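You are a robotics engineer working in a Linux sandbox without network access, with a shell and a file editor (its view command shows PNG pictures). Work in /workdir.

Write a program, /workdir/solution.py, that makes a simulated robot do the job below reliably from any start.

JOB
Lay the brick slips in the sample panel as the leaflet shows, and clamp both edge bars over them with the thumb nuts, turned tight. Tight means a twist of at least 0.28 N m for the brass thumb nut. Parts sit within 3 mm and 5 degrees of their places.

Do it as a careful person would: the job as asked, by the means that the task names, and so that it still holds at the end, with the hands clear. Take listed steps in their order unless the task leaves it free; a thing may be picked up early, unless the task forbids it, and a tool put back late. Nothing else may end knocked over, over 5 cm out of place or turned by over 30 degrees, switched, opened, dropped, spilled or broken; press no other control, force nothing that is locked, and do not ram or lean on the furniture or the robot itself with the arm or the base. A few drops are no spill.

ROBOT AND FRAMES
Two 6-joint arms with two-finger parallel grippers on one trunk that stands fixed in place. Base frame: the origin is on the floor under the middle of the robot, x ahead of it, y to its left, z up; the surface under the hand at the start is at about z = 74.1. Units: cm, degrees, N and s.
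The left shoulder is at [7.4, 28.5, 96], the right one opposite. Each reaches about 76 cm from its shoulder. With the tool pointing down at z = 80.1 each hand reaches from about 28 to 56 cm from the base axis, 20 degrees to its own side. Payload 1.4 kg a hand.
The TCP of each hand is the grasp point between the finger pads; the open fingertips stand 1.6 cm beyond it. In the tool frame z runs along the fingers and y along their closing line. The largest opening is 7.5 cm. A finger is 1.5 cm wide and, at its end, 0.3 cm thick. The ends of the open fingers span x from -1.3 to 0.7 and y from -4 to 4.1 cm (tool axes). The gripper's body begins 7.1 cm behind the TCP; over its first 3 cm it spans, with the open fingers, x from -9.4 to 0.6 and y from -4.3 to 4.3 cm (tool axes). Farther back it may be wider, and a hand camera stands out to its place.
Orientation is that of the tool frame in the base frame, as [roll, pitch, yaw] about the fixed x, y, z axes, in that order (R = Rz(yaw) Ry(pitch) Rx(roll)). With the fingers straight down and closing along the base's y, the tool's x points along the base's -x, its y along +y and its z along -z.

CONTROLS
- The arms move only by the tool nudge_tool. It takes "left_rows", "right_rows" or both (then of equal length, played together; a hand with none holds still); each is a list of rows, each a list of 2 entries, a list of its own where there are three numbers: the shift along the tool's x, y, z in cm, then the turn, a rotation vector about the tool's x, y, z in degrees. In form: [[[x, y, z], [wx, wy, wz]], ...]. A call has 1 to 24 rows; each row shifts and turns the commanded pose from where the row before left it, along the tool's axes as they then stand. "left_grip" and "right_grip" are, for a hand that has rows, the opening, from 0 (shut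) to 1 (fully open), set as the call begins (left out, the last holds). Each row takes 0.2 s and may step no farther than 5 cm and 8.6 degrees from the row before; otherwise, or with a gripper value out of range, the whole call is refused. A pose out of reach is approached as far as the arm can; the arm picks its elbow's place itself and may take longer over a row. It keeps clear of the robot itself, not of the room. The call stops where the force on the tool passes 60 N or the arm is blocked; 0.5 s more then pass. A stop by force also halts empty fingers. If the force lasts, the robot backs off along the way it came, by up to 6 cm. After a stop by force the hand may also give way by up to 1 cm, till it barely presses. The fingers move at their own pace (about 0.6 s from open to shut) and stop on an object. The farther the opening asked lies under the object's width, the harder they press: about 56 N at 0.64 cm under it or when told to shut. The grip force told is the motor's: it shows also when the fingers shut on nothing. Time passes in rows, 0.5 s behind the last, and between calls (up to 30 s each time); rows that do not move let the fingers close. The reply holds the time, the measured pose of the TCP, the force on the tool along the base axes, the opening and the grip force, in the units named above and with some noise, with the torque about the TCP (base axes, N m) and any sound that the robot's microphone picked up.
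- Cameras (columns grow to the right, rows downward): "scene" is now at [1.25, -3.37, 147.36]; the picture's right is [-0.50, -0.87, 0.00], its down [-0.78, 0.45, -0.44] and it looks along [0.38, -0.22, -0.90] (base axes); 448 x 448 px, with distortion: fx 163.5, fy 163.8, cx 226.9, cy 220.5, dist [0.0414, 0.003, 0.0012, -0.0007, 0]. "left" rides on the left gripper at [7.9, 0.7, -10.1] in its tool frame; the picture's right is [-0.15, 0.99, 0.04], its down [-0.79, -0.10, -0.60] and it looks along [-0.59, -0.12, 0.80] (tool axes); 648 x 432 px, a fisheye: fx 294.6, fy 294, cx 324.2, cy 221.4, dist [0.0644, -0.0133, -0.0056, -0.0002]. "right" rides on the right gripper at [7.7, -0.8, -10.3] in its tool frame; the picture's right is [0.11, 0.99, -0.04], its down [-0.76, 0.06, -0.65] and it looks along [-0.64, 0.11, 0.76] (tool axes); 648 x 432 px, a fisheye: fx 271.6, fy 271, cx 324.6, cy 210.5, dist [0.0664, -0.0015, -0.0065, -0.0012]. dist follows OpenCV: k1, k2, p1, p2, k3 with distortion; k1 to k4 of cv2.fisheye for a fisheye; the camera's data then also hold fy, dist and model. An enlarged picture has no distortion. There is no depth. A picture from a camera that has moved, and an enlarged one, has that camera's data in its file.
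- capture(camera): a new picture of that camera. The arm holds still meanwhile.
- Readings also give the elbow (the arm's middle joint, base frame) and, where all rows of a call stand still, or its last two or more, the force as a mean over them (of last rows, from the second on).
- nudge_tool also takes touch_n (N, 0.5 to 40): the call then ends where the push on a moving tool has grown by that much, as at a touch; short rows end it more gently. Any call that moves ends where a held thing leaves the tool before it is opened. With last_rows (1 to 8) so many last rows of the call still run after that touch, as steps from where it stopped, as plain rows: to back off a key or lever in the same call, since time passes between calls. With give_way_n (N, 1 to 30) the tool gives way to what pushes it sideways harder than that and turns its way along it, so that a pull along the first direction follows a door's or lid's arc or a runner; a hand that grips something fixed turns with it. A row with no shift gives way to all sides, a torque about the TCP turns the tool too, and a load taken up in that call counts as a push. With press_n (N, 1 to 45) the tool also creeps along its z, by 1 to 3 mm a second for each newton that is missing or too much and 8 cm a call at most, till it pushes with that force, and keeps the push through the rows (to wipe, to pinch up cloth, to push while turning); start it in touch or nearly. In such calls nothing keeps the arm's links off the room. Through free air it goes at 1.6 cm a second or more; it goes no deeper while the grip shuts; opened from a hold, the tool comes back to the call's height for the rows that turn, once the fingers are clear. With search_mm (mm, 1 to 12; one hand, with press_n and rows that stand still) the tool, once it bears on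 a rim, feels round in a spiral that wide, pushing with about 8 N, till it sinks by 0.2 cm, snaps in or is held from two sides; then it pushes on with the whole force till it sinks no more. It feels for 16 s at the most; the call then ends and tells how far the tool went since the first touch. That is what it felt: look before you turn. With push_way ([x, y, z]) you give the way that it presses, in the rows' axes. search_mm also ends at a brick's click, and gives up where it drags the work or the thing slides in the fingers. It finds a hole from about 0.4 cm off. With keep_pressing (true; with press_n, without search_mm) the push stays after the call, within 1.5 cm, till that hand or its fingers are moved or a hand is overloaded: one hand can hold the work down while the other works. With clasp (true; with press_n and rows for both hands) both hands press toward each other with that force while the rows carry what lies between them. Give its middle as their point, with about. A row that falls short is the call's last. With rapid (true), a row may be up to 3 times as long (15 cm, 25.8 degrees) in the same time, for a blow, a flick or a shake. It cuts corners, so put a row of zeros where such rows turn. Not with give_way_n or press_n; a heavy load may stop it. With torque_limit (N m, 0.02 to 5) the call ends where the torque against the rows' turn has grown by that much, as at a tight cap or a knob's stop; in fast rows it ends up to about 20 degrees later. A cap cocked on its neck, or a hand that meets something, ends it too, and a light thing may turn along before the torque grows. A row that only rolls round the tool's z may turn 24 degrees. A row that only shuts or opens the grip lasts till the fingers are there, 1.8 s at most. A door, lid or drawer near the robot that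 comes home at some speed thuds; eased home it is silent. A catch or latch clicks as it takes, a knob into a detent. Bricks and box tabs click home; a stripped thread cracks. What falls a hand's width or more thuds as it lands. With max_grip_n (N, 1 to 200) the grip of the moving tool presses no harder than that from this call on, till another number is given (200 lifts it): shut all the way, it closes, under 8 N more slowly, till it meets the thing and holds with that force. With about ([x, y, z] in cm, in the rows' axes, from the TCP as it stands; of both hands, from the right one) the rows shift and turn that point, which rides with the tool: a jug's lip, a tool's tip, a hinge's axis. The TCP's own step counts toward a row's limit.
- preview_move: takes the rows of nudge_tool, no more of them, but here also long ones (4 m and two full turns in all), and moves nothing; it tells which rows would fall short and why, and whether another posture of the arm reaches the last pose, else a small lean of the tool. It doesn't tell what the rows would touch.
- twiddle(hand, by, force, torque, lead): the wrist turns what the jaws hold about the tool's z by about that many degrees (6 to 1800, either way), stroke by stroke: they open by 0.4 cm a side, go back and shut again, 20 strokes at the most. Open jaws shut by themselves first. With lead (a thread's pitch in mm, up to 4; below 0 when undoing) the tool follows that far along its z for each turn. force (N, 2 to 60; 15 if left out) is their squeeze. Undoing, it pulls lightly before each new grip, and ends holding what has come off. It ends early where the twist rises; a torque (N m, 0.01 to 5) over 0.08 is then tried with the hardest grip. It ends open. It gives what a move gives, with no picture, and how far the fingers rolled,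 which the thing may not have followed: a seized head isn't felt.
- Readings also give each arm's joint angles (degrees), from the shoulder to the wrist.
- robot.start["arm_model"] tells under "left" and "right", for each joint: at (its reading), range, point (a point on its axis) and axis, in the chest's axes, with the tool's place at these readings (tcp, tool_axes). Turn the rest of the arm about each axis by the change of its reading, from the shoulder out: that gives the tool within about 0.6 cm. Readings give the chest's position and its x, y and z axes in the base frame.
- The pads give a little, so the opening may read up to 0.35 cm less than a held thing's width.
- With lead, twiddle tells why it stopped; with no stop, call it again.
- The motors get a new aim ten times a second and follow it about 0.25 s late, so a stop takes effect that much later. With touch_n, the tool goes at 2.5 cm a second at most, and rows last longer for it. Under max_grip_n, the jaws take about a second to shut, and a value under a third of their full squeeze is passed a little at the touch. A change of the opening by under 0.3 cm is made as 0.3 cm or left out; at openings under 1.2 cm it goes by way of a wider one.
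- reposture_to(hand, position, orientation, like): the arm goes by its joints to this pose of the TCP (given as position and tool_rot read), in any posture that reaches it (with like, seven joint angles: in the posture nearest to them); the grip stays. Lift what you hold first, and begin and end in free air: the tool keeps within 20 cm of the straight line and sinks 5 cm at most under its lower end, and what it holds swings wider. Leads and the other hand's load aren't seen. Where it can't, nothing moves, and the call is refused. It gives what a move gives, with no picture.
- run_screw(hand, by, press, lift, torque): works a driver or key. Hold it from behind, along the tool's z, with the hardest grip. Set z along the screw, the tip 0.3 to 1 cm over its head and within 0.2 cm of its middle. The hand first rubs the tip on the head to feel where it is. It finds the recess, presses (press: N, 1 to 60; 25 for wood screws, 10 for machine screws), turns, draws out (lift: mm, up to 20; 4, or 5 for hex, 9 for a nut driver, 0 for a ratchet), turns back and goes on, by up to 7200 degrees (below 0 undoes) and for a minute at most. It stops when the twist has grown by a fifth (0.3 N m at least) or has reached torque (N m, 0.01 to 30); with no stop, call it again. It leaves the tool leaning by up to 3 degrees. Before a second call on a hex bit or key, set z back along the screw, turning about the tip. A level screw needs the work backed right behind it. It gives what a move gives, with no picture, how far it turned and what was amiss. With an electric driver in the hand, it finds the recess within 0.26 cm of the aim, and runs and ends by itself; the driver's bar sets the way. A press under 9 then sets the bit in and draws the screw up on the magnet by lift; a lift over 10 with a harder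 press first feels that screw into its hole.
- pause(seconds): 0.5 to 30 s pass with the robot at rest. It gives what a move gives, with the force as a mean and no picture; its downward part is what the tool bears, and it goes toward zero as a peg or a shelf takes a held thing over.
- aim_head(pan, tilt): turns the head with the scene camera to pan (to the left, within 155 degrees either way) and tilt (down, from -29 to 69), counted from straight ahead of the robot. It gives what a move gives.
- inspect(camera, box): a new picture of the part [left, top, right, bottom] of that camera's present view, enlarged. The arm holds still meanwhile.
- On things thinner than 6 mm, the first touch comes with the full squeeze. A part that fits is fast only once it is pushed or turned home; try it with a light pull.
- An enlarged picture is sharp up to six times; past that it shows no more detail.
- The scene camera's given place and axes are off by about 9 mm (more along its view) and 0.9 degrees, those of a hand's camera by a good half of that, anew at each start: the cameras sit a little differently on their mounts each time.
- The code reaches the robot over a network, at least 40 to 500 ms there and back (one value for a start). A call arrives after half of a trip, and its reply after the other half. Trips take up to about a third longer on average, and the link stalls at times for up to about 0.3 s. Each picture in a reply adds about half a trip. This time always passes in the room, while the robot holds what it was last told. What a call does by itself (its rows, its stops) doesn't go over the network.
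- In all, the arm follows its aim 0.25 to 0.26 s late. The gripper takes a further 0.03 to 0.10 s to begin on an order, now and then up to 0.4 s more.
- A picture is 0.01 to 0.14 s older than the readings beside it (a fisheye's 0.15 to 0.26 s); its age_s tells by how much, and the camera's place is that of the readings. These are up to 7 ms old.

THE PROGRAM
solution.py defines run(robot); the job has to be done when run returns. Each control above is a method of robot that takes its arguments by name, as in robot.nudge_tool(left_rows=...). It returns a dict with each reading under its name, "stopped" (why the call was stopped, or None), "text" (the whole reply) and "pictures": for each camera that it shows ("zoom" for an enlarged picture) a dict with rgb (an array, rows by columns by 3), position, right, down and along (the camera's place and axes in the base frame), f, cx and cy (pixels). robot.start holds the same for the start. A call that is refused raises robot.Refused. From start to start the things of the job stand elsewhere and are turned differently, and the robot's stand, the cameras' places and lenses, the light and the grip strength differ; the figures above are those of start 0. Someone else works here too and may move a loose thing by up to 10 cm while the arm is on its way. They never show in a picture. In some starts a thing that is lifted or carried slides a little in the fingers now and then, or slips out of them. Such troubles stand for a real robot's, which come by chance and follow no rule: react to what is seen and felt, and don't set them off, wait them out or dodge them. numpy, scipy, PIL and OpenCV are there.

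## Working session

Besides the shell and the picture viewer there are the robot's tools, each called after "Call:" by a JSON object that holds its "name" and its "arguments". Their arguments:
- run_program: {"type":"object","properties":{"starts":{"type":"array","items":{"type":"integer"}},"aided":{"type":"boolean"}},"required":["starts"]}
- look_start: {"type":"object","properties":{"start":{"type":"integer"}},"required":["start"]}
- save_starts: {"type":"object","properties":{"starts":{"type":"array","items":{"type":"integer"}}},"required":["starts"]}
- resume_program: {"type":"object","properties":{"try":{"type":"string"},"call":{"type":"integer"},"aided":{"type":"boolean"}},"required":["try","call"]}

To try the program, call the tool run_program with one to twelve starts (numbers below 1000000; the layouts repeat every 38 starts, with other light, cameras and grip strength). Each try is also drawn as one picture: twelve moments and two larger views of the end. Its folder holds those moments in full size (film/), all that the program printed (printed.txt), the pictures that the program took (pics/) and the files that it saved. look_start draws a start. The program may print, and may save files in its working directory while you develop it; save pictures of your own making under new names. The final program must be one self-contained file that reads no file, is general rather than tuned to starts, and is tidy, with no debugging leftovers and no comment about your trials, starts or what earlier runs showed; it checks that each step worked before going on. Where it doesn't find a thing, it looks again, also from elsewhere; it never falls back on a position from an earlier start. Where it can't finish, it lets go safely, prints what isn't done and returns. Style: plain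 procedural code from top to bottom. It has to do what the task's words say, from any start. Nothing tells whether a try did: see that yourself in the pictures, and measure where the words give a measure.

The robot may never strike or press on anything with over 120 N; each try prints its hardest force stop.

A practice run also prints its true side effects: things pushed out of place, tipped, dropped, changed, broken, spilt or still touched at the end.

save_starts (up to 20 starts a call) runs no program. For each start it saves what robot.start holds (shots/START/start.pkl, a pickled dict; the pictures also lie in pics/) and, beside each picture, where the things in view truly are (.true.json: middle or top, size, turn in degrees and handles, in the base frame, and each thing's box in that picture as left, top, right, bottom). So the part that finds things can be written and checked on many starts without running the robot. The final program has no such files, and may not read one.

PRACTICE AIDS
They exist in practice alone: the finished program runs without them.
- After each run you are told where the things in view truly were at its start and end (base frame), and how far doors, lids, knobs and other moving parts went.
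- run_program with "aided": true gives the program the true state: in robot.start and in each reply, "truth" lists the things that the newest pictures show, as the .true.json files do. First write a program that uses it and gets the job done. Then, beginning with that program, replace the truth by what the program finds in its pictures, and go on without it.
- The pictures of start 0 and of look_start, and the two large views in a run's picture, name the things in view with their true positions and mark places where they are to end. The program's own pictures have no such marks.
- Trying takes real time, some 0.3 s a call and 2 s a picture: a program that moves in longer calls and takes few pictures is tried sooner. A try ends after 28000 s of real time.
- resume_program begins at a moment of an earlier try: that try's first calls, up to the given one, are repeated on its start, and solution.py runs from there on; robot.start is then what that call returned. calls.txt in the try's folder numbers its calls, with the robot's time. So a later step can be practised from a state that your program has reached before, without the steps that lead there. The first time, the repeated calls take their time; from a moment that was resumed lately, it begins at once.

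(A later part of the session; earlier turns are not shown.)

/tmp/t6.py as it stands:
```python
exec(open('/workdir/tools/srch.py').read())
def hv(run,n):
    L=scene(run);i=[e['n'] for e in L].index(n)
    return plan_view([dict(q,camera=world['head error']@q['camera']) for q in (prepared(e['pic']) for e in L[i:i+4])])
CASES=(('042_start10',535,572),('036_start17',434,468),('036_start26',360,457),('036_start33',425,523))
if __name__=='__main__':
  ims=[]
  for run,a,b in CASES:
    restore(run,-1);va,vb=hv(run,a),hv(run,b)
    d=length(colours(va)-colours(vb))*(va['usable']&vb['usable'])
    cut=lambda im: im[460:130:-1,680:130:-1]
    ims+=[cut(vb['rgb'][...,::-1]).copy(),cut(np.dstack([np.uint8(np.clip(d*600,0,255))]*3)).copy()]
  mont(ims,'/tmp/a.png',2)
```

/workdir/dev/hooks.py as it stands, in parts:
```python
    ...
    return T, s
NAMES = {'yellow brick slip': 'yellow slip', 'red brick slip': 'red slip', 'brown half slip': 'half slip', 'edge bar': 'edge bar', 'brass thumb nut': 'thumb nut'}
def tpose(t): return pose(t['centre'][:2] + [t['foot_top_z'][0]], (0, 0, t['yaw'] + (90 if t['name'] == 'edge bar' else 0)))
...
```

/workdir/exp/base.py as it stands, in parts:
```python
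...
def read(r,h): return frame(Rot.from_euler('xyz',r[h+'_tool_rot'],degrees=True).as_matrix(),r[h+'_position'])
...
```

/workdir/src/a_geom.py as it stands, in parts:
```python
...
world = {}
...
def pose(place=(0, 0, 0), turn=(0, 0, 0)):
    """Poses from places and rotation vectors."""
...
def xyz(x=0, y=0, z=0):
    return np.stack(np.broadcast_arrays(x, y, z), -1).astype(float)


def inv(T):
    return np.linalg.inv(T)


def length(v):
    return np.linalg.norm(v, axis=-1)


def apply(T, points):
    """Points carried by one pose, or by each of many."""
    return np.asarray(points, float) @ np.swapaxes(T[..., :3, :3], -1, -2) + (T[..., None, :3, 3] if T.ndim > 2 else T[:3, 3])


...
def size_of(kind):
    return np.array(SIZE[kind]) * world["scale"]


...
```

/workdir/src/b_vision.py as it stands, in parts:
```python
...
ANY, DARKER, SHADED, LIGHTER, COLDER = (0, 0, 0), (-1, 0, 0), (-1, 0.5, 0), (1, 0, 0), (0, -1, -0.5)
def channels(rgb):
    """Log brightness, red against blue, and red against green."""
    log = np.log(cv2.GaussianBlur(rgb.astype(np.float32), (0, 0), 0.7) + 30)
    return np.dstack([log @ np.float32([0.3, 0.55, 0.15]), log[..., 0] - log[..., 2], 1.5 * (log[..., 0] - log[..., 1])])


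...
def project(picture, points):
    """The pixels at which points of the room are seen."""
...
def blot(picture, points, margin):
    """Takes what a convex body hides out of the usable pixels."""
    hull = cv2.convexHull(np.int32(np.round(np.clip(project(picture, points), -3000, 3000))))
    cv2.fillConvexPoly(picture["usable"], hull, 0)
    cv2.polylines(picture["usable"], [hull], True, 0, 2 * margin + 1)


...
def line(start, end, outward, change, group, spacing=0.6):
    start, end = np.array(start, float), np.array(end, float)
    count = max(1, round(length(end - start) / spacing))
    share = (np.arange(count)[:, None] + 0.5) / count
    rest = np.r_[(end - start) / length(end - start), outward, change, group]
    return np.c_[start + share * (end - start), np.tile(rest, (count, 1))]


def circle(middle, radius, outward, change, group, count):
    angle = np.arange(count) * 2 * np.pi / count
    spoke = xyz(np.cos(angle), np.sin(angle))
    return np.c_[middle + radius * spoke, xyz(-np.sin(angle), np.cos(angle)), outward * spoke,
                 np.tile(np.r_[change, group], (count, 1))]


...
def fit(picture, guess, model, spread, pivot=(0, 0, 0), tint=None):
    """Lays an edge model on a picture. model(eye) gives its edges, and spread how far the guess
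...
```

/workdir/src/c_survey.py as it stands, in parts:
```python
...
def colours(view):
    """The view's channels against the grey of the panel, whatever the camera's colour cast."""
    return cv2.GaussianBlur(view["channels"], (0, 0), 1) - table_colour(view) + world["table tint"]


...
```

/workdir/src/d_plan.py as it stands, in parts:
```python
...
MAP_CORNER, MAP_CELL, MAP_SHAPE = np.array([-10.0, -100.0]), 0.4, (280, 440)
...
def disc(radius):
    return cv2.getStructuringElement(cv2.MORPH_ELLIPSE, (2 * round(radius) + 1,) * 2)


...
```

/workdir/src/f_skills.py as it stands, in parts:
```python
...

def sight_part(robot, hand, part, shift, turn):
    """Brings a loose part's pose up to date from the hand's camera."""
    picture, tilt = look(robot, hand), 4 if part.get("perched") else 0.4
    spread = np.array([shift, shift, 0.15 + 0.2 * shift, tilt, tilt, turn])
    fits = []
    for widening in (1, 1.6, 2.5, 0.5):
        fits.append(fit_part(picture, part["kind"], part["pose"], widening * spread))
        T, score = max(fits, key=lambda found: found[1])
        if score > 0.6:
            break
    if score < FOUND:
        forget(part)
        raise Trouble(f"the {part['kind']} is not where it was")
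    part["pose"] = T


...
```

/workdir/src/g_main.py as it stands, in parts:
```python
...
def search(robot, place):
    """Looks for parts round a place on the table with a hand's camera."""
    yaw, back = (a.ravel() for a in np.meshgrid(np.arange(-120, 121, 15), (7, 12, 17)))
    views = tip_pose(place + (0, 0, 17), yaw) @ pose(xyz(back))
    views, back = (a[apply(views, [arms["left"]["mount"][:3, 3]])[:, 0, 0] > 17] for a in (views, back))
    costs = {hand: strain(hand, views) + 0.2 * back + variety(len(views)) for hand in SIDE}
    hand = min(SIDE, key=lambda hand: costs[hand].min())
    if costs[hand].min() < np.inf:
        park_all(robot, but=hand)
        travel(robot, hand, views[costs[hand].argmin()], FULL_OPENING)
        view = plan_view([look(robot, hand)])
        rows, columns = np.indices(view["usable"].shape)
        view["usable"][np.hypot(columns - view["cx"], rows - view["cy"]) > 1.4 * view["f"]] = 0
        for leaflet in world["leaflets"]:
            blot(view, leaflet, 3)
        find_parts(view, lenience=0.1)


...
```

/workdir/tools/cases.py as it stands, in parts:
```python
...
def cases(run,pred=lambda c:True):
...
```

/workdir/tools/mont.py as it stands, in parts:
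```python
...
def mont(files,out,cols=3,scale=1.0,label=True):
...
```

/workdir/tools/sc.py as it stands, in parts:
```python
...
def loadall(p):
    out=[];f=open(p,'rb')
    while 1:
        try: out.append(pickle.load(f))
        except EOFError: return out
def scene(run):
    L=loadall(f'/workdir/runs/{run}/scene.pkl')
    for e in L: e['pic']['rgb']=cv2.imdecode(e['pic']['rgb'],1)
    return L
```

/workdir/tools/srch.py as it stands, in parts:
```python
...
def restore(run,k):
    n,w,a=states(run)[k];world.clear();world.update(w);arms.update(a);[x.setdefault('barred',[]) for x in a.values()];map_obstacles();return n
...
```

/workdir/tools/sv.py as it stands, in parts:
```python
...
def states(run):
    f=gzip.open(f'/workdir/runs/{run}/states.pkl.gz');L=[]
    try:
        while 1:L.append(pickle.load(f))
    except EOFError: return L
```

View /tmp/a.png

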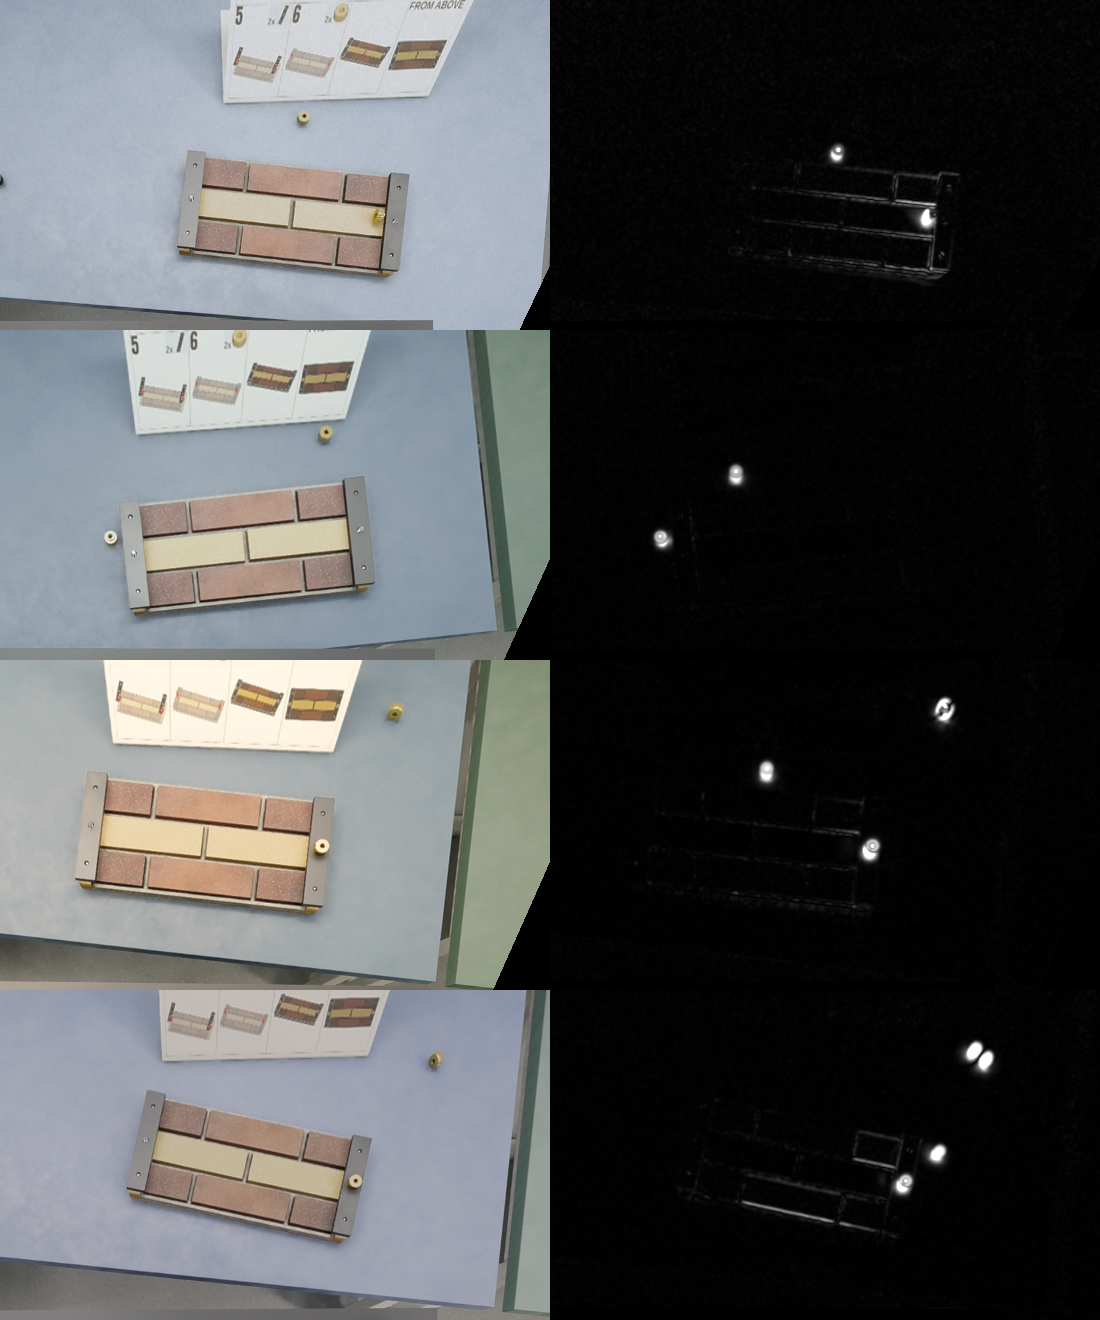

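```bash
cd /workdir && cat > /tmp/t7.py <<'E'
__name__='x';exec(open('/tmp/t6.py').read())
def spots(view):
    for leaflet in world["leaflets"]: blot(view, leaflet, 3)
    c=colours(view);warm=np.float32(c[...,1]-0.7*c[...,2])
    hat=cv2.morphologyEx(warm,cv2.MORPH_TOPHAT,np.ones((17,17)))
    hat=cv2.morphologyEx(warm,cv2.MORPH_TOPHAT,disc(9))
    s=cv2.GaussianBlur(cv2.morphologyEx(hat,cv2.MORPH_OPEN,disc(3)),(0,0),2)*view['usable']
    pk=np.argwhere((s==cv2.dilate(s,disc(8)))&(s>.05));pk=pk[np.argsort(-s[tuple(pk.T)])]
    return s,[((MAP_CORNER+.2*p).round().astype(int).tolist(),round(float(s[tuple(p)]),2)) for p in pk if length(MAP_CORNER+.2*p-world['panel'][:2,3])<55 and 17<(MAP_CORNER+.2*p)[0]<82][:6]
ims=[]
for run,a,b in CASES:
    restore(run,-1);v=hv(run,b);s,p=spots(v);print(run,p)
    cut=lambda im: im[460:130:-1,680:130:-1]
    ims+=[cut(np.dstack([np.uint8(np.clip(s*600,0,255))]*3)).copy()]
mont(ims,'/tmp/a.png',2)
for r in sorted(glob.glob('/workdir/runs/0[34][682]*/states.pkl.gz')):
    run=r.split('/')[-2]
    if int(run[:3])<36: continue
    restore(run,-1);L=scene(run)
    for i in (-8,-4):
        print(run,spots(hv(run,L[i]['n']))[1],{tuple(np.round(t['centre'][:2])) for e in L[i:][:4] for t in e['truth'] or [] if t['name']=='brass thumb nut'})
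E
python3 /tmp/t7.py | sed 's/np.float64//g'
```

```text
042_start10 [([38, -39], 0.29), ([58, -24], 0.21), ([32, -1], 0.18), ([27, -41], 0.15), ([33, -75], 0.06)]
036_start17 [([61, -29], 0.33), ([26, 8], 0.12), ([40, 14], 0.1), ([31, -36], 0.08)]
036_start26 [([71, -43], 0.39), ([37, 19], 0.22), ([32, -26], 0.21), ([45, -28], 0.1), ([45, 15], 0.07), ([30, -55], 0.07)]
036_start33 [([68, -51], 0.35), ([44, -35], 0.14), ([32, -32], 0.14), ([41, 9], 0.14), ([44, -31], 0.05)]
036_start13 [([57, -48], 0.32), ([50, 12], 0.16), ([26, 6], 0.13), ([28, -38], 0.12), ([44, -67], 0.08), ([47, -67], 0.08)] {((57.0), (-48.0)), ((50.0), (12.0))}
036_start13 [([26, 6], 0.14), ([39, -39], 0.13), ([28, -38], 0.11), ([44, -67], 0.08), ([47, -67], 0.08), ([38, -67], 0.08)] {((36.0), (6.0)), ((37.0), (-37.0))}
036_start17 [([61, -29], 0.33), ([26, 8], 0.12), ([40, 14], 0.1), ([31, -36], 0.08)] {((41.0), (15.0)), ((62.0), (-29.0))}
036_start17 [([43, -36], 0.11), ([26, 8], 0.11), ([31, -36], 0.08)] {((36.0), (10.0)), ((41.0), (-34.0))}
036_start2 [([54, -48], 0.32), ([55, 8], 0.17), ([35, 1], 0.17), ([36, -40], 0.15), ([44, -38], 0.07), ([48, -38], 0.06)] {((54.0), (-49.0)), ((56.0), (8.0))}
036_start2 [([47, -40], 0.2), ([35, 1], 0.17), ([36, -40], 0.15), ([44, -38], 0.06), ([45, 1], 0.06), ([28, -68], 0.05)] {((45.0), (-39.0)), ((45.0), (2.0))}
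036_start26 [([71, -43], 0.39), ([37, 19], 0.22), ([32, -26], 0.21), ([45, -28], 0.1), ([45, 15], 0.07), ([50, 15], 0.07)] {((73.0), (-43.0)), ((44.0), (-27.0))}
036_start26 [([71, -43], 0.39), ([37, 19], 0.22), ([32, -26], 0.22), ([45, -28], 0.1), ([45, 15], 0.08), ([41, -24], 0.07)] {((73.0), (-43.0)), ((44.0), (-27.0))}
036_start33 [([68, -51], 0.36), ([44, -35], 0.15), ([41, 9], 0.14), ([32, -32], 0.14), ([44, -31], 0.05)] {((42.0), (-33.0)), ((68.0), (-51.0))}
036_start33 [([68, -51], 0.36), ([44, -35], 0.15), ([32, -32], 0.14), ([41, 9], 0.14), ([44, -31], 0.05)] {((42.0), (-33.0)), ((68.0), (-51.0))}
036_start34 [([51, -34], 0.31), ([49, 28], 0.22), ([25, -35], 0.12), ([38, -38], 0.1), ([41, -39], 0.09), ([28, -36], 0.09)] {((51.0), (29.0)), ((52.0), (-34.0))}
036_start34 [([51, -34], 0.31), ([49, 28], 0.22), ([25, -35], 0.13), ([38, -38], 0.1), ([41, -39], 0.09), ([28, -36], 0.09)] {((51.0), (29.0)), ((52.0), (-34.0))}
036_start7 [([58, -29], 0.19), ([33, -41], 0.15), ([33, 5], 0.15), ([58, -1], 0.13), ([43, -69], 0.06), ([48, -70], 0.06)] {((58.0), (-28.0)), ((59.0), (-0.0))}
036_start7 [([33, 5], 0.15), ([33, -41], 0.14), ([45, -42], 0.14), ([40, -70], 0.06), ([43, -70], 0.06), ([48, -70], 0.06)] {((43.0), (-40.0)), ((44.0), (5.0))}
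036_start9 [([57, -7], 0.33), ([51, -31], 0.31), ([40, -51], 0.17), ([43, -51], 0.14), ([27, -3], 0.14), ([25, -49], 0.13)] {((51.0), (-30.0)), ((56.0), (-6.0))}
036_start9 [([57, -7], 0.34), ([51, -31], 0.32), ([27, -3], 0.14), ([21, -49], 0.13), ([44, -5], 0.11), ([32, -4], 0.1)] {((51.0), (-30.0)), ((56.0), (-6.0))}
038_start12 [([66, 1], 0.27), ([35, 0], 0.2), ([60, -10], 0.19), ([34, -46], 0.16), ([43, -45], 0.08), ([45, -45], 0.07)] {((61.0), (-10.0)), ((67.0), (1.0))}
038_start12 [([47, -48], 0.21), ([35, 0], 0.18), ([34, -46], 0.16), ([45, -45], 0.08), ([49, -75], 0.07), ([47, -1], 0.07)] {((45.0), (-46.0)), ((46.0), (-0.0))}
038_start16 [([64, 31], 0.39), ([28, -33], 0.16), ([26, 11], 0.12), ([40, -48], 0.1), ([45, -62], 0.09), ([35, -63], 0.08)] {((40.0), (-48.0)), ((63.0), (32.0))}
038_start16 [([28, -33], 0.14), ([26, 11], 0.13), ([39, -33], 0.12), ([35, -63], 0.09), ([45, -62], 0.09), ([26, -63], 0.09)] {((35.0), (11.0)), ((37.0), (-32.0))}
038_start26 [([72, -42], 0.44), ([32, -26], 0.22), ([37, 19], 0.2), ([60, -7], 0.19), ([45, 15], 0.07), ([29, -55], 0.06)] {((61.0), (-7.0)), ((74.0), (-42.0))}
038_start26 [([32, -26], 0.22), ([37, 19], 0.2), ([43, -27], 0.11), ([48, 17], 0.09), ([49, 15], 0.07), ([45, 15], 0.07)] {((44.0), (-27.0)), ((48.0), (17.0))}
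038_start32 [([61, -46], 0.35), ([43, -41], 0.17), ([49, -22], 0.17), ([28, -41], 0.15), ([46, -41], 0.14), ([32, -41], 0.12)] {((61.0), (-44.0)), ((48.0), (-20.0))}
038_start32 [([61, -46], 0.35), ([49, -22], 0.17), ([43, -41], 0.16), ([29, -41], 0.15), ([46, -41], 0.14), ([32, -41], 0.11)] {((61.0), (-44.0)), ((48.0), (-20.0))}
038_start33 [([70, -49], 0.4), ([43, -39], 0.26), ([32, -32], 0.15), ([41, 9], 0.14)] {((71.0), (-49.0)), ((44.0), (-40.0))}
038_start33 [([44, -35], 0.15), ([32, -32], 0.14), ([41, 9], 0.14), ([53, 7], 0.1)] {((42.0), (-33.0)), ((51.0), (7.0))}
038_start34 [([51, -34], 0.3), ([49, 28], 0.22), ([22, -35], 0.12), ([30, 4], 0.11), ([26, -69], 0.08), ([30, -34], 0.07)] {((51.0), (29.0)), ((52.0), (-34.0))}
038_start34 [([33, -38], 0.17), ([22, -35], 0.13), ([29, 4], 0.12), ([33, -35], 0.09), ([26, -69], 0.08), ([35, -70], 0.06)] {((32.0), (-36.0)), ((39.0), (2.0))}
038_start6 [([59, -21], 0.21), ([30, -47], 0.11), ([43, -48], 0.11), ([27, -46], 0.09), ([41, 0], 0.09), ([27, -81], 0.08)] {((59.0), (-21.0)), ((41.0), (0.0))}
038_start6 [([59, -21], 0.21), ([30, -47], 0.11), ([43, -48], 0.11), ([27, -46], 0.09), ([41, 0], 0.09), ([40, -82], 0.08)] {((59.0), (-21.0)), ((41.0), (0.0))}
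038_start9 [([57, -7], 0.34), ([51, -31], 0.32), ([40, -51], 0.17), ([43, -51], 0.15), ([25, -49], 0.14), ([27, -3], 0.13)] {((51.0), (-30.0)), ((56.0), (-6.0))}
038_start9 [([57, -7], 0.34), ([51, -31], 0.32), ([40, -51], 0.17), ([43, -51], 0.14), ([25, -49], 0.14), ([27, -3], 0.13)] {((51.0), (-30.0)), ((56.0), (-6.0))}
042_start10 [([38, -39], 0.29), ([58, -24], 0.21), ([32, -1], 0.17), ([27, -41], 0.15), ([33, -75], 0.06), ([39, -4], 0.05)] {((38.0), (-38.0)), ((60.0), (-25.0))}
042_start10 [([38, -39], 0.29), ([58, -24], 0.21), ([32, -1], 0.17), ([27, -41], 0.15), ([33, -75], 0.06), ([39, -4], 0.05)] {((38.0), (-38.0)), ((60.0), (-25.0))}
042_start11 [([65, 23], 0.29), ([62, -16], 0.2), ([44, -36], 0.12), ([36, 7], 0.11), ([40, -36], 0.09), ([60, -34], 0.08)] {((62.0), (-15.0)), ((65.0), (24.0))}
042_start11 [([65, 23], 0.29), ([62, -16], 0.2), ([44, -36], 0.11), ([36, 7], 0.1), ([40, -36], 0.09), ([54, -35], 0.08)] {((62.0), (-15.0)), ((65.0), (24.0))}
042_start32 [([61, -46], 0.34), ([49, -22], 0.17), ([25, 4], 0.13), ([25, -41], 0.09), ([41, -70], 0.08), ([27, -70], 0.08)] {((61.0), (-44.0)), ((48.0), (-20.0))}
042_start32 [([25, 4], 0.14), ([37, -41], 0.12), ([25, -41], 0.12), ([33, -70], 0.08), ([41, -70], 0.08), ([28, -70], 0.07)] {((34.0), (6.0)), ((35.0), (-38.0))}
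042_start6 [([59, -21], 0.19), ([58, -16], 0.18), ([30, -7], 0.13), ([26, -80], 0.09), ([27, -47], 0.09), ([40, -82], 0.09)] {((58.0), (-16.0)), ((59.0), (-21.0))}
042_start6 [([37, -48], 0.13), ([30, -7], 0.13), ([27, -47], 0.11), ([26, -80], 0.09), ([41, -82], 0.08), ([34, -81], 0.08)] {((35.0), (-46.0)), ((39.0), (-7.0))}
042_start8 [([66, -31], 0.3), ([59, -9], 0.18), ([31, -1], 0.13), ([40, -40], 0.11), ([43, -72], 0.1), ([48, -71], 0.1)] {((67.0), (-30.0)), ((60.0), (-8.0))}
042_start8 [([51, -39], 0.2), ([40, -40], 0.11), ([31, -1], 0.11), ([44, -72], 0.11), ([58, -70], 0.1), ([61, -70], 0.1)] {((49.0), (-37.0)), ((41.0), (2.0))}
042_start9 [([57, -7], 0.34), ([51, -31], 0.32), ([26, -3], 0.14), ([21, -49], 0.1), ([31, -48], 0.08), ([35, -48], 0.08)] {((51.0), (-30.0)), ((56.0), (-6.0))}
042_start9 [([33, -51], 0.19), ([26, -3], 0.16), ([21, -49], 0.11), ([30, -48], 0.09), ([34, -48], 0.08), ([37, -4], 0.07)] {((36.0), (-3.0)), ((32.0), (-49.0))}
```

```bash
cd /workdir && cat > /tmp/t8.py <<'E'
exec(open('/workdir/tools/srch.py').read())
import os
out=[]
for r in sorted(glob.glob('/workdir/runs/0[34][682]*/cases.pkl')):
    run=r.split('/')[-2]
    if int(run[:3])<36: continue
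    C=[c for c in loadall(r) if c['kind']=='thumb nut' and c['up']=='sight_part']
    keys={}
    for c in C: keys.setdefault(c['key'],c)
    for f in sorted(glob.glob(f'/workdir/runs/{run}/pics/*t.png'))[::-1]:
        if not keys: break
        rgb=cv2.imread(f)[...,::-1].copy();k=rgb[100:300:20, 200:400:20].tobytes()
        if k in keys:
            c=keys.pop(k);c['rgb']=rgb;c['run']=run;out.append(c)
out.sort(key=lambda c:(c['run'],c['i']))
pickle.dump(out,open('/workdir/dev/nutcases.pkl','wb'))
ims=[]
for n,c in enumerate(out):
    p=np.clip(project(c['meta'],apply(c['guess'],[(0,0,1)]))[0].astype(int),45,[600,385])
    z=cv2.resize(c['rgb'][p[1]-45:p[1]+45,p[0]-45:p[0]+45,::-1],(120,120),interpolation=cv2.INTER_CUBIC);cv2.putText(z,'%d %.2f'%(n,c['s']),(2,12),0,.4,(0,0,255),1);ims.append(z)
mont(ims,'/tmp/a.png',12);print(len(out))
E
python3 /tmp/t8.py
```

```text
125
```

View /tmp/a.png

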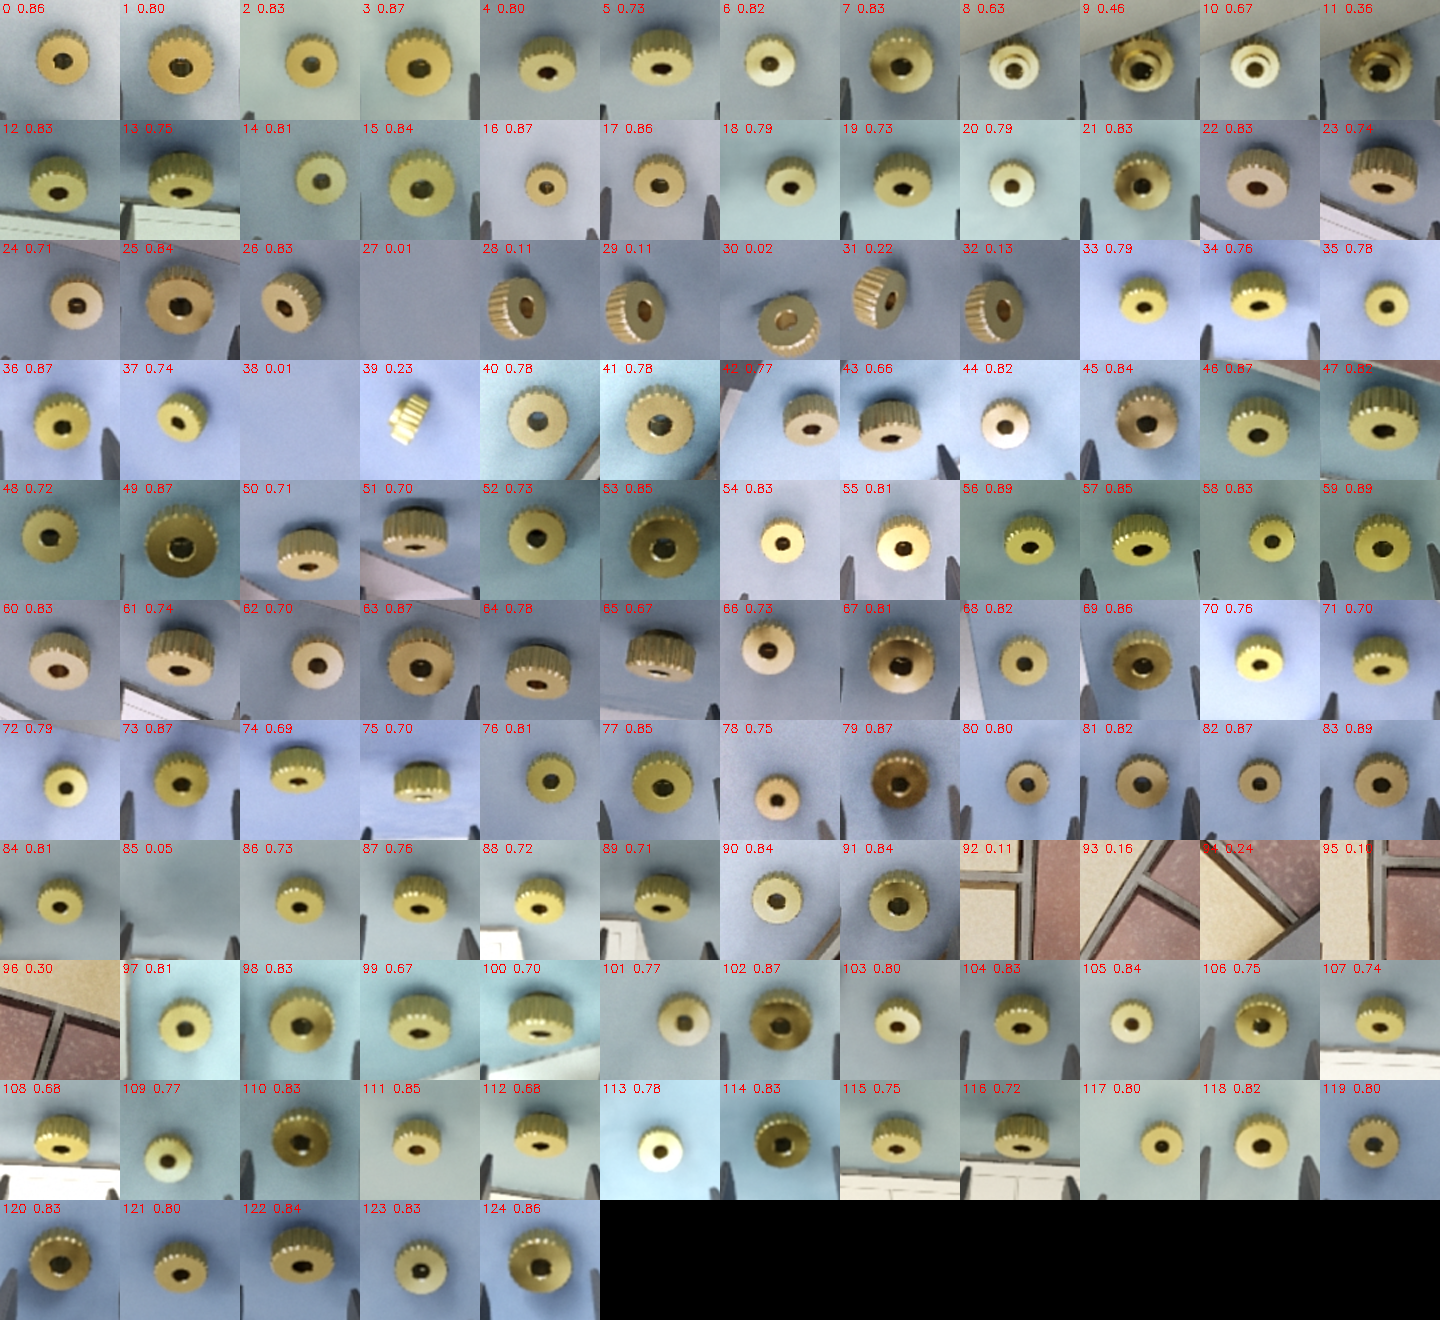

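```bash
cd /workdir && cat > dev/nutm.py <<'E'
def nut_edges(eye):
    """A nut from any side: the outline of its knurled head, and its hole and collar as far as they show."""
    radius, _, height = size_of("thumb nut") * [0.5, 0.5, 1]
    toward, neck = xyz(*eye[:2]) / length(eye[:2]), 0.4 * height

    def rim(z, size, facing, group, count):
        ring = circle((0, 0, z), size * radius, 1, ANY, group, count)
        return ring[(ring[:, 6:9] @ toward < 0) == (facing * (eye[2] - z) > 0)]

    def flanks(low, high, size, group):
        outs = [way * np.cross(toward, (0, 0, 1)) for way in (-1, 1)]
        return [line(size * radius * out + (0, 0, low), size * radius * out + (0, 0, high), out, ANY, group, 0.3) for out in outs]

    rows = [rim(height, 0.93, 1, 0, 28), rim(neck, 0.95, -1, 0, 20), *flanks(neck, 0.9 * height, 0.97, 0)]
    slope = (eye[2] - height / 2) / length(eye)
    if abs(slope) > 0.2:
        rows.append(circle((0, 0, height * (slope > 0)), 0.3 * radius, -1, DARKER, 1, 14))
    if slope < 0.2:
        rows += [circle((0, 0, 0), COL * radius, 1, ANY, 1, 20) if slope < -0.2 else rim(0, COL, -1, 1, 20), *flanks(0, neck, COL, 1)]
    return np.vstack(rows)
COL=.55
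def stance(tilt, heading=0):
    """A nut that rests tipped over by so much, with the middle of its head over the origin."""
    radius, _, height = size_of("thumb nut") * [0.5, 0.5, 1]
    T = pose(turn=(0, tilt, 0)) @ pose((0, 0, -0.7 * height))
    lowest = apply(T, [(COL * radius, 0, 0), (radius, 0, 0.4 * height), (radius, 0, height)])[:, 2].min()
    return pose((0, 0, -lowest), xyz(z=heading)) @ T
E
cat > tools/nutt.py <<'E'
exec(open('/workdir/tools/srch.py').read());exec(open('/workdir/dev/nutm.py').read())
C=pickle.load(open('/workdir/dev/nutcases.pkl','rb'));ims=[]
for n in (list(map(int,sys.argv[1:])) or range(len(C))):
    c=C[n];world['scale']=c['scale'];pic=dict(c['meta'],rgb=c['rgb'],channels=channels(c['rgb']),usable=cv2.imdecode(c['usable'],0))
    place=pose(c['guess'][:3,3]);res={};t=time.time()
    for tilt,hs in ((0,[0]),(180,[0]),(90,range(0,360,20)),(46,range(0,360,30))):
        res[tilt]=max([(*fit(pic,place@stance(tilt,h),nut_edges,(.6,.6,.6 if 0<tilt<180 else .3,6*(0<tilt<180),.5,0),(0,0,1)),h) for h in hs],key=lambda r:r[1])
    best=max(res,key=lambda k:res[k][1])
    print(n,best,' '.join('%d:%.2f'%(k,v[1]) for k,v in res.items()),res[best][2],'%.1fs'%(time.time()-t))
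    T=res[best][0];E=nut_edges(apply(inv(T),pic['camera'][:3,3]))
    p=np.clip(project(pic,apply(c['guess'],[(0,0,1)]))[0].astype(int),45,[600,385])
    z=cv2.resize(c['rgb'][p[1]-45:p[1]+45,p[0]-45:p[0]+45,::-1],(270,270),interpolation=cv2.INTER_CUBIC)
    for q in (project(pic,apply(T,E[:,:3]))-p+45.5)*3: cv2.circle(z,(int(q[0]),int(q[1])),1,(0,0,255),-1)
    cv2.putText(z,'%d: %d %.2f'%(n,best,res[best][1]),(2,14),0,.5,(0,0,255),1);ims.append(z)
mont(ims[:20],'/tmp/a.png',5)
E
python3 tools/nutt.py 0 5 7 8 9 10 11 28 29 30 31 32 39 51 67 75 94 96 102 106
```

```text
0 0 0:0.86 180:0.21 90:0.44 46:0.53 0 0.4s
5 0 0:0.74 180:0.16 90:0.43 46:0.43 0 0.4s
7 0 0:0.83 180:0.21 90:0.50 46:0.47 0 0.4s
8 180 0:0.57 180:0.57 90:0.56 46:0.45 0 0.3s
9 0 0:0.54 180:0.48 90:0.49 46:0.49 0 0.4s
10 0 0:0.66 180:0.57 90:0.56 46:0.42 0 0.3s
11 90 0:0.37 180:0.47 90:0.50 46:0.41 140 0.4s
28 90 0:0.15 180:0.27 90:0.86 46:0.43 160 0.4s
29 90 0:0.09 180:0.25 90:0.87 46:0.46 160 0.4s
30 90 0:0.02 180:0.38 90:0.64 46:0.46 180 0.4s
31 90 0:0.22 180:0.39 90:0.80 46:0.46 180 0.4s
32 90 0:0.09 180:0.17 90:0.87 46:0.48 160 0.4s
39 90 0:0.17 180:0.26 90:0.55 46:0.33 100 0.3s
51 0 0:0.69 180:0.28 90:0.50 46:0.40 0 0.4s
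67 0 0:0.81 180:0.20 90:0.59 46:0.47 0 0.4s
75 0 0:0.70 180:0.46 90:0.41 46:0.37 0 0.4s
94 90 0:0.25 180:0.28 90:0.37 46:0.34 180 0.4s
96 90 0:0.30 180:0.27 90:0.54 46:0.38 280 0.4s
102 0 0:0.87 180:0.21 90:0.46 46:0.52 0 0.4s
106 0 0:0.74 180:0.19 90:0.48 46:0.47 0 0.4s
```

View /tmp/a.png

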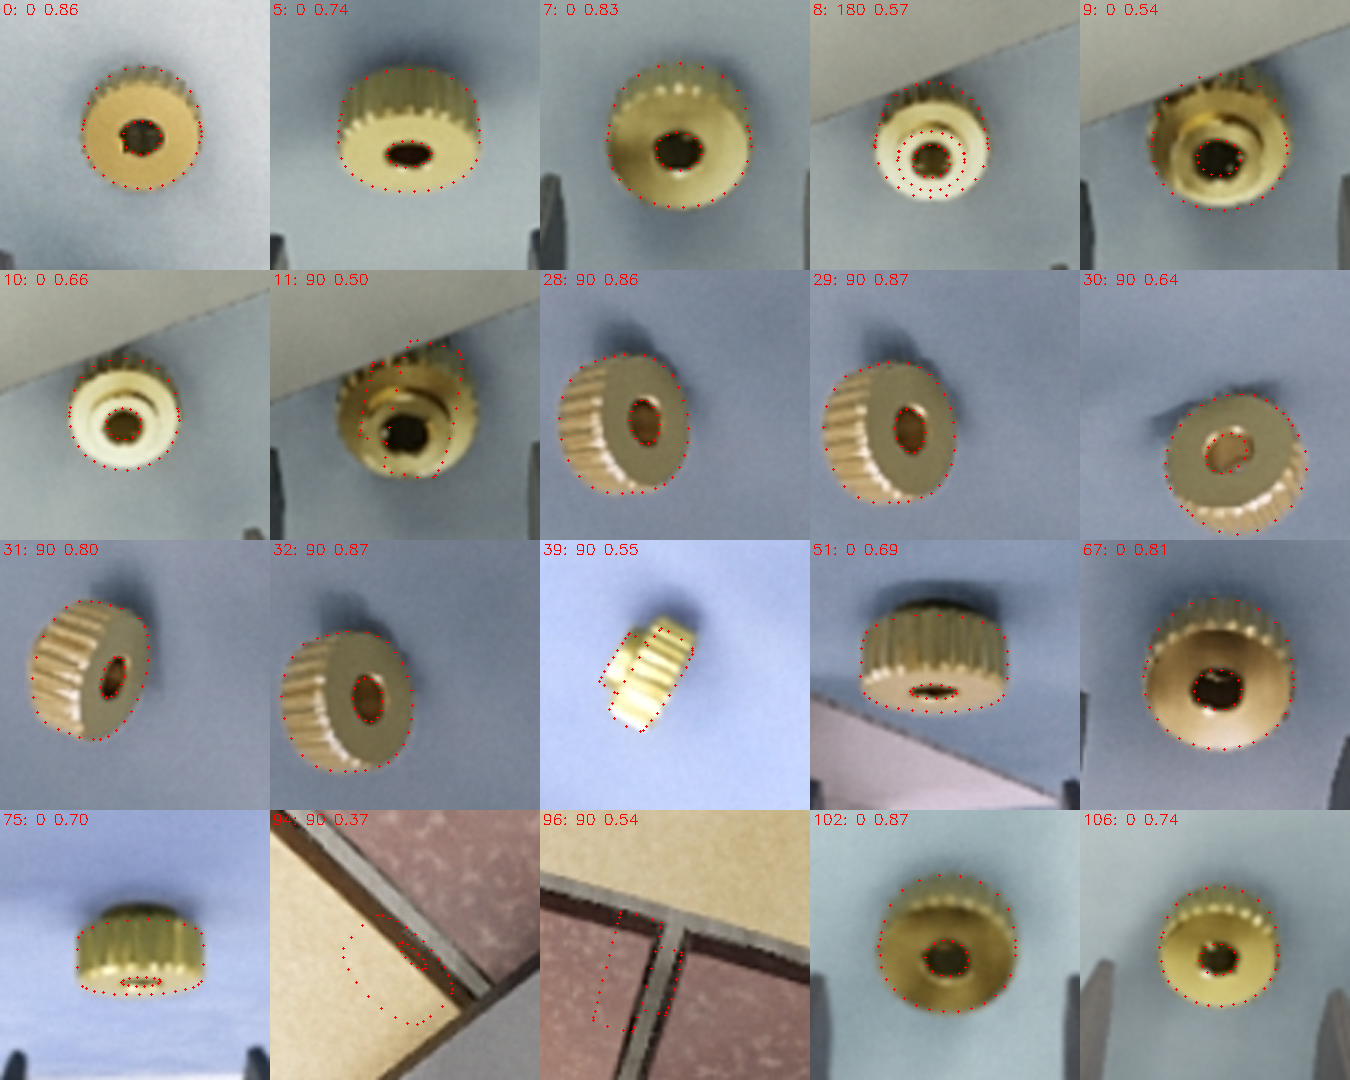

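```bash
cd /workdir && cat > dev/nutm.py <<'E'
def nut_edges(eye):
    """A nut from any side: the outline of its knurled head, and its hole and collar as far as they show."""
    radius, _, height = size_of("thumb nut") * [0.5, 0.5, 1]
    toward, neck, slope = xyz(*eye[:2]) / length(eye[:2]), NECK * height, eye[2] / length(eye)

    def arc(z, size, near, group, count):
        ring = circle((0, 0, z), size * radius, 1, ANY, group, count)
        return ring[(ring[:, 6:9] @ toward > 0) == near]

    def flanks(low, high, size, group):
        outs = [way * np.cross(toward, (0, 0, 1)) for way in (-1, 1)]
        return [line(size * radius * out + (0, 0, low), size * radius * out + (0, 0, high), out, ANY, group, 0.3) for out in outs]

    rows = [arc(height, 0.93, eye[2] < height, 0, 28), arc(neck, 0.95, eye[2] > neck, 0, 20), *flanks(neck, 0.9 * height, 0.97, 0)]
    if abs(slope) > 0.2:
        rows.append(circle((0, 0, height * (slope > 0)), 0.3 * radius, -1, DARKER, slope > 0, 14))
    if slope < 0.2:
        rows += [arc(0, COL, True, 1, 20), arc(neck, COL, True, 1, 20)[:20 * (slope < 0)], *flanks(0, neck, COL, 1)]
    return np.vstack(rows)
import os
COL,NECK=float(os.environ.get('COL',.55)),float(os.environ.get('NECK',.4))
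def stance(tilt, heading=0):
    """A nut that rests tipped over by so much, with the middle of its head over the origin."""
    radius, _, height = size_of("thumb nut") * [0.5, 0.5, 1]
    T = pose(turn=(0, tilt, 0)) @ pose((0, 0, -0.7 * height))
    lowest = apply(T, [(COL * radius, 0, 0), (radius, 0, NECK * height), (radius, 0, height)])[:, 2].min()
    return pose((0, 0, -lowest), xyz(z=heading)) @ T
E
for n in .27 .33 .4; do for c in .5 .55 .6; do echo "NECK $n COL $c: $(NECK=$n COL=$c python3 tools/nutt.py 8 9 10 11 39 28 31 5 51 75 102| awk '{printf "%s ", ($1<12&&$1>7)?$4:(($1==39||$1==28||$1==31)?$5:$3)}')"; done; done
```

```text
NECK .27 COL .5: 180:0.48 180:0.42 180:0.46 180:0.36 90:0.70 90:0.75 90:0.77 0:0.77 0:0.74 0:0.72 0:0.85 
NECK .27 COL .55: 180:0.64 180:0.60 180:0.61 180:0.52 90:0.70 90:0.75 90:0.77 0:0.77 0:0.74 0:0.72 0:0.85 
NECK .27 COL .6: 180:0.61 180:0.69 180:0.64 180:0.69 90:0.73 90:0.75 90:0.77 0:0.77 0:0.74 0:0.72 0:0.85 
NECK .33 COL .5: 180:0.55 180:0.35 180:0.48 180:0.37 90:0.68 90:0.81 90:0.81 0:0.77 0:0.79 0:0.78 0:0.88 
NECK .33 COL .55: 180:0.65 180:0.55 180:0.63 180:0.57 90:0.66 90:0.81 90:0.81 0:0.77 0:0.79 0:0.78 0:0.88 
NECK .33 COL .6: 180:0.61 180:0.64 180:0.65 180:0.65 90:0.66 90:0.81 90:0.81 0:0.77 0:0.79 0:0.78 0:0.88 
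NECK .4 COL .5: 180:0.55 180:0.43 180:0.56 180:0.48 90:0.56 90:0.86 90:0.80 0:0.74 0:0.69 0:0.70 0:0.87 
NECK .4 COL .55: 180:0.63 180:0.57 180:0.64 180:0.52 90:0.52 90:0.86 90:0.80 0:0.74 0:0.69 0:0.70 0:0.87 
NECK .4 COL .6: 180:0.60 180:0.58 180:0.65 180:0.58 90:0.54 90:0.86 90:0.80 0:0.74 0:0.69 0:0.70 0:0.87 
```

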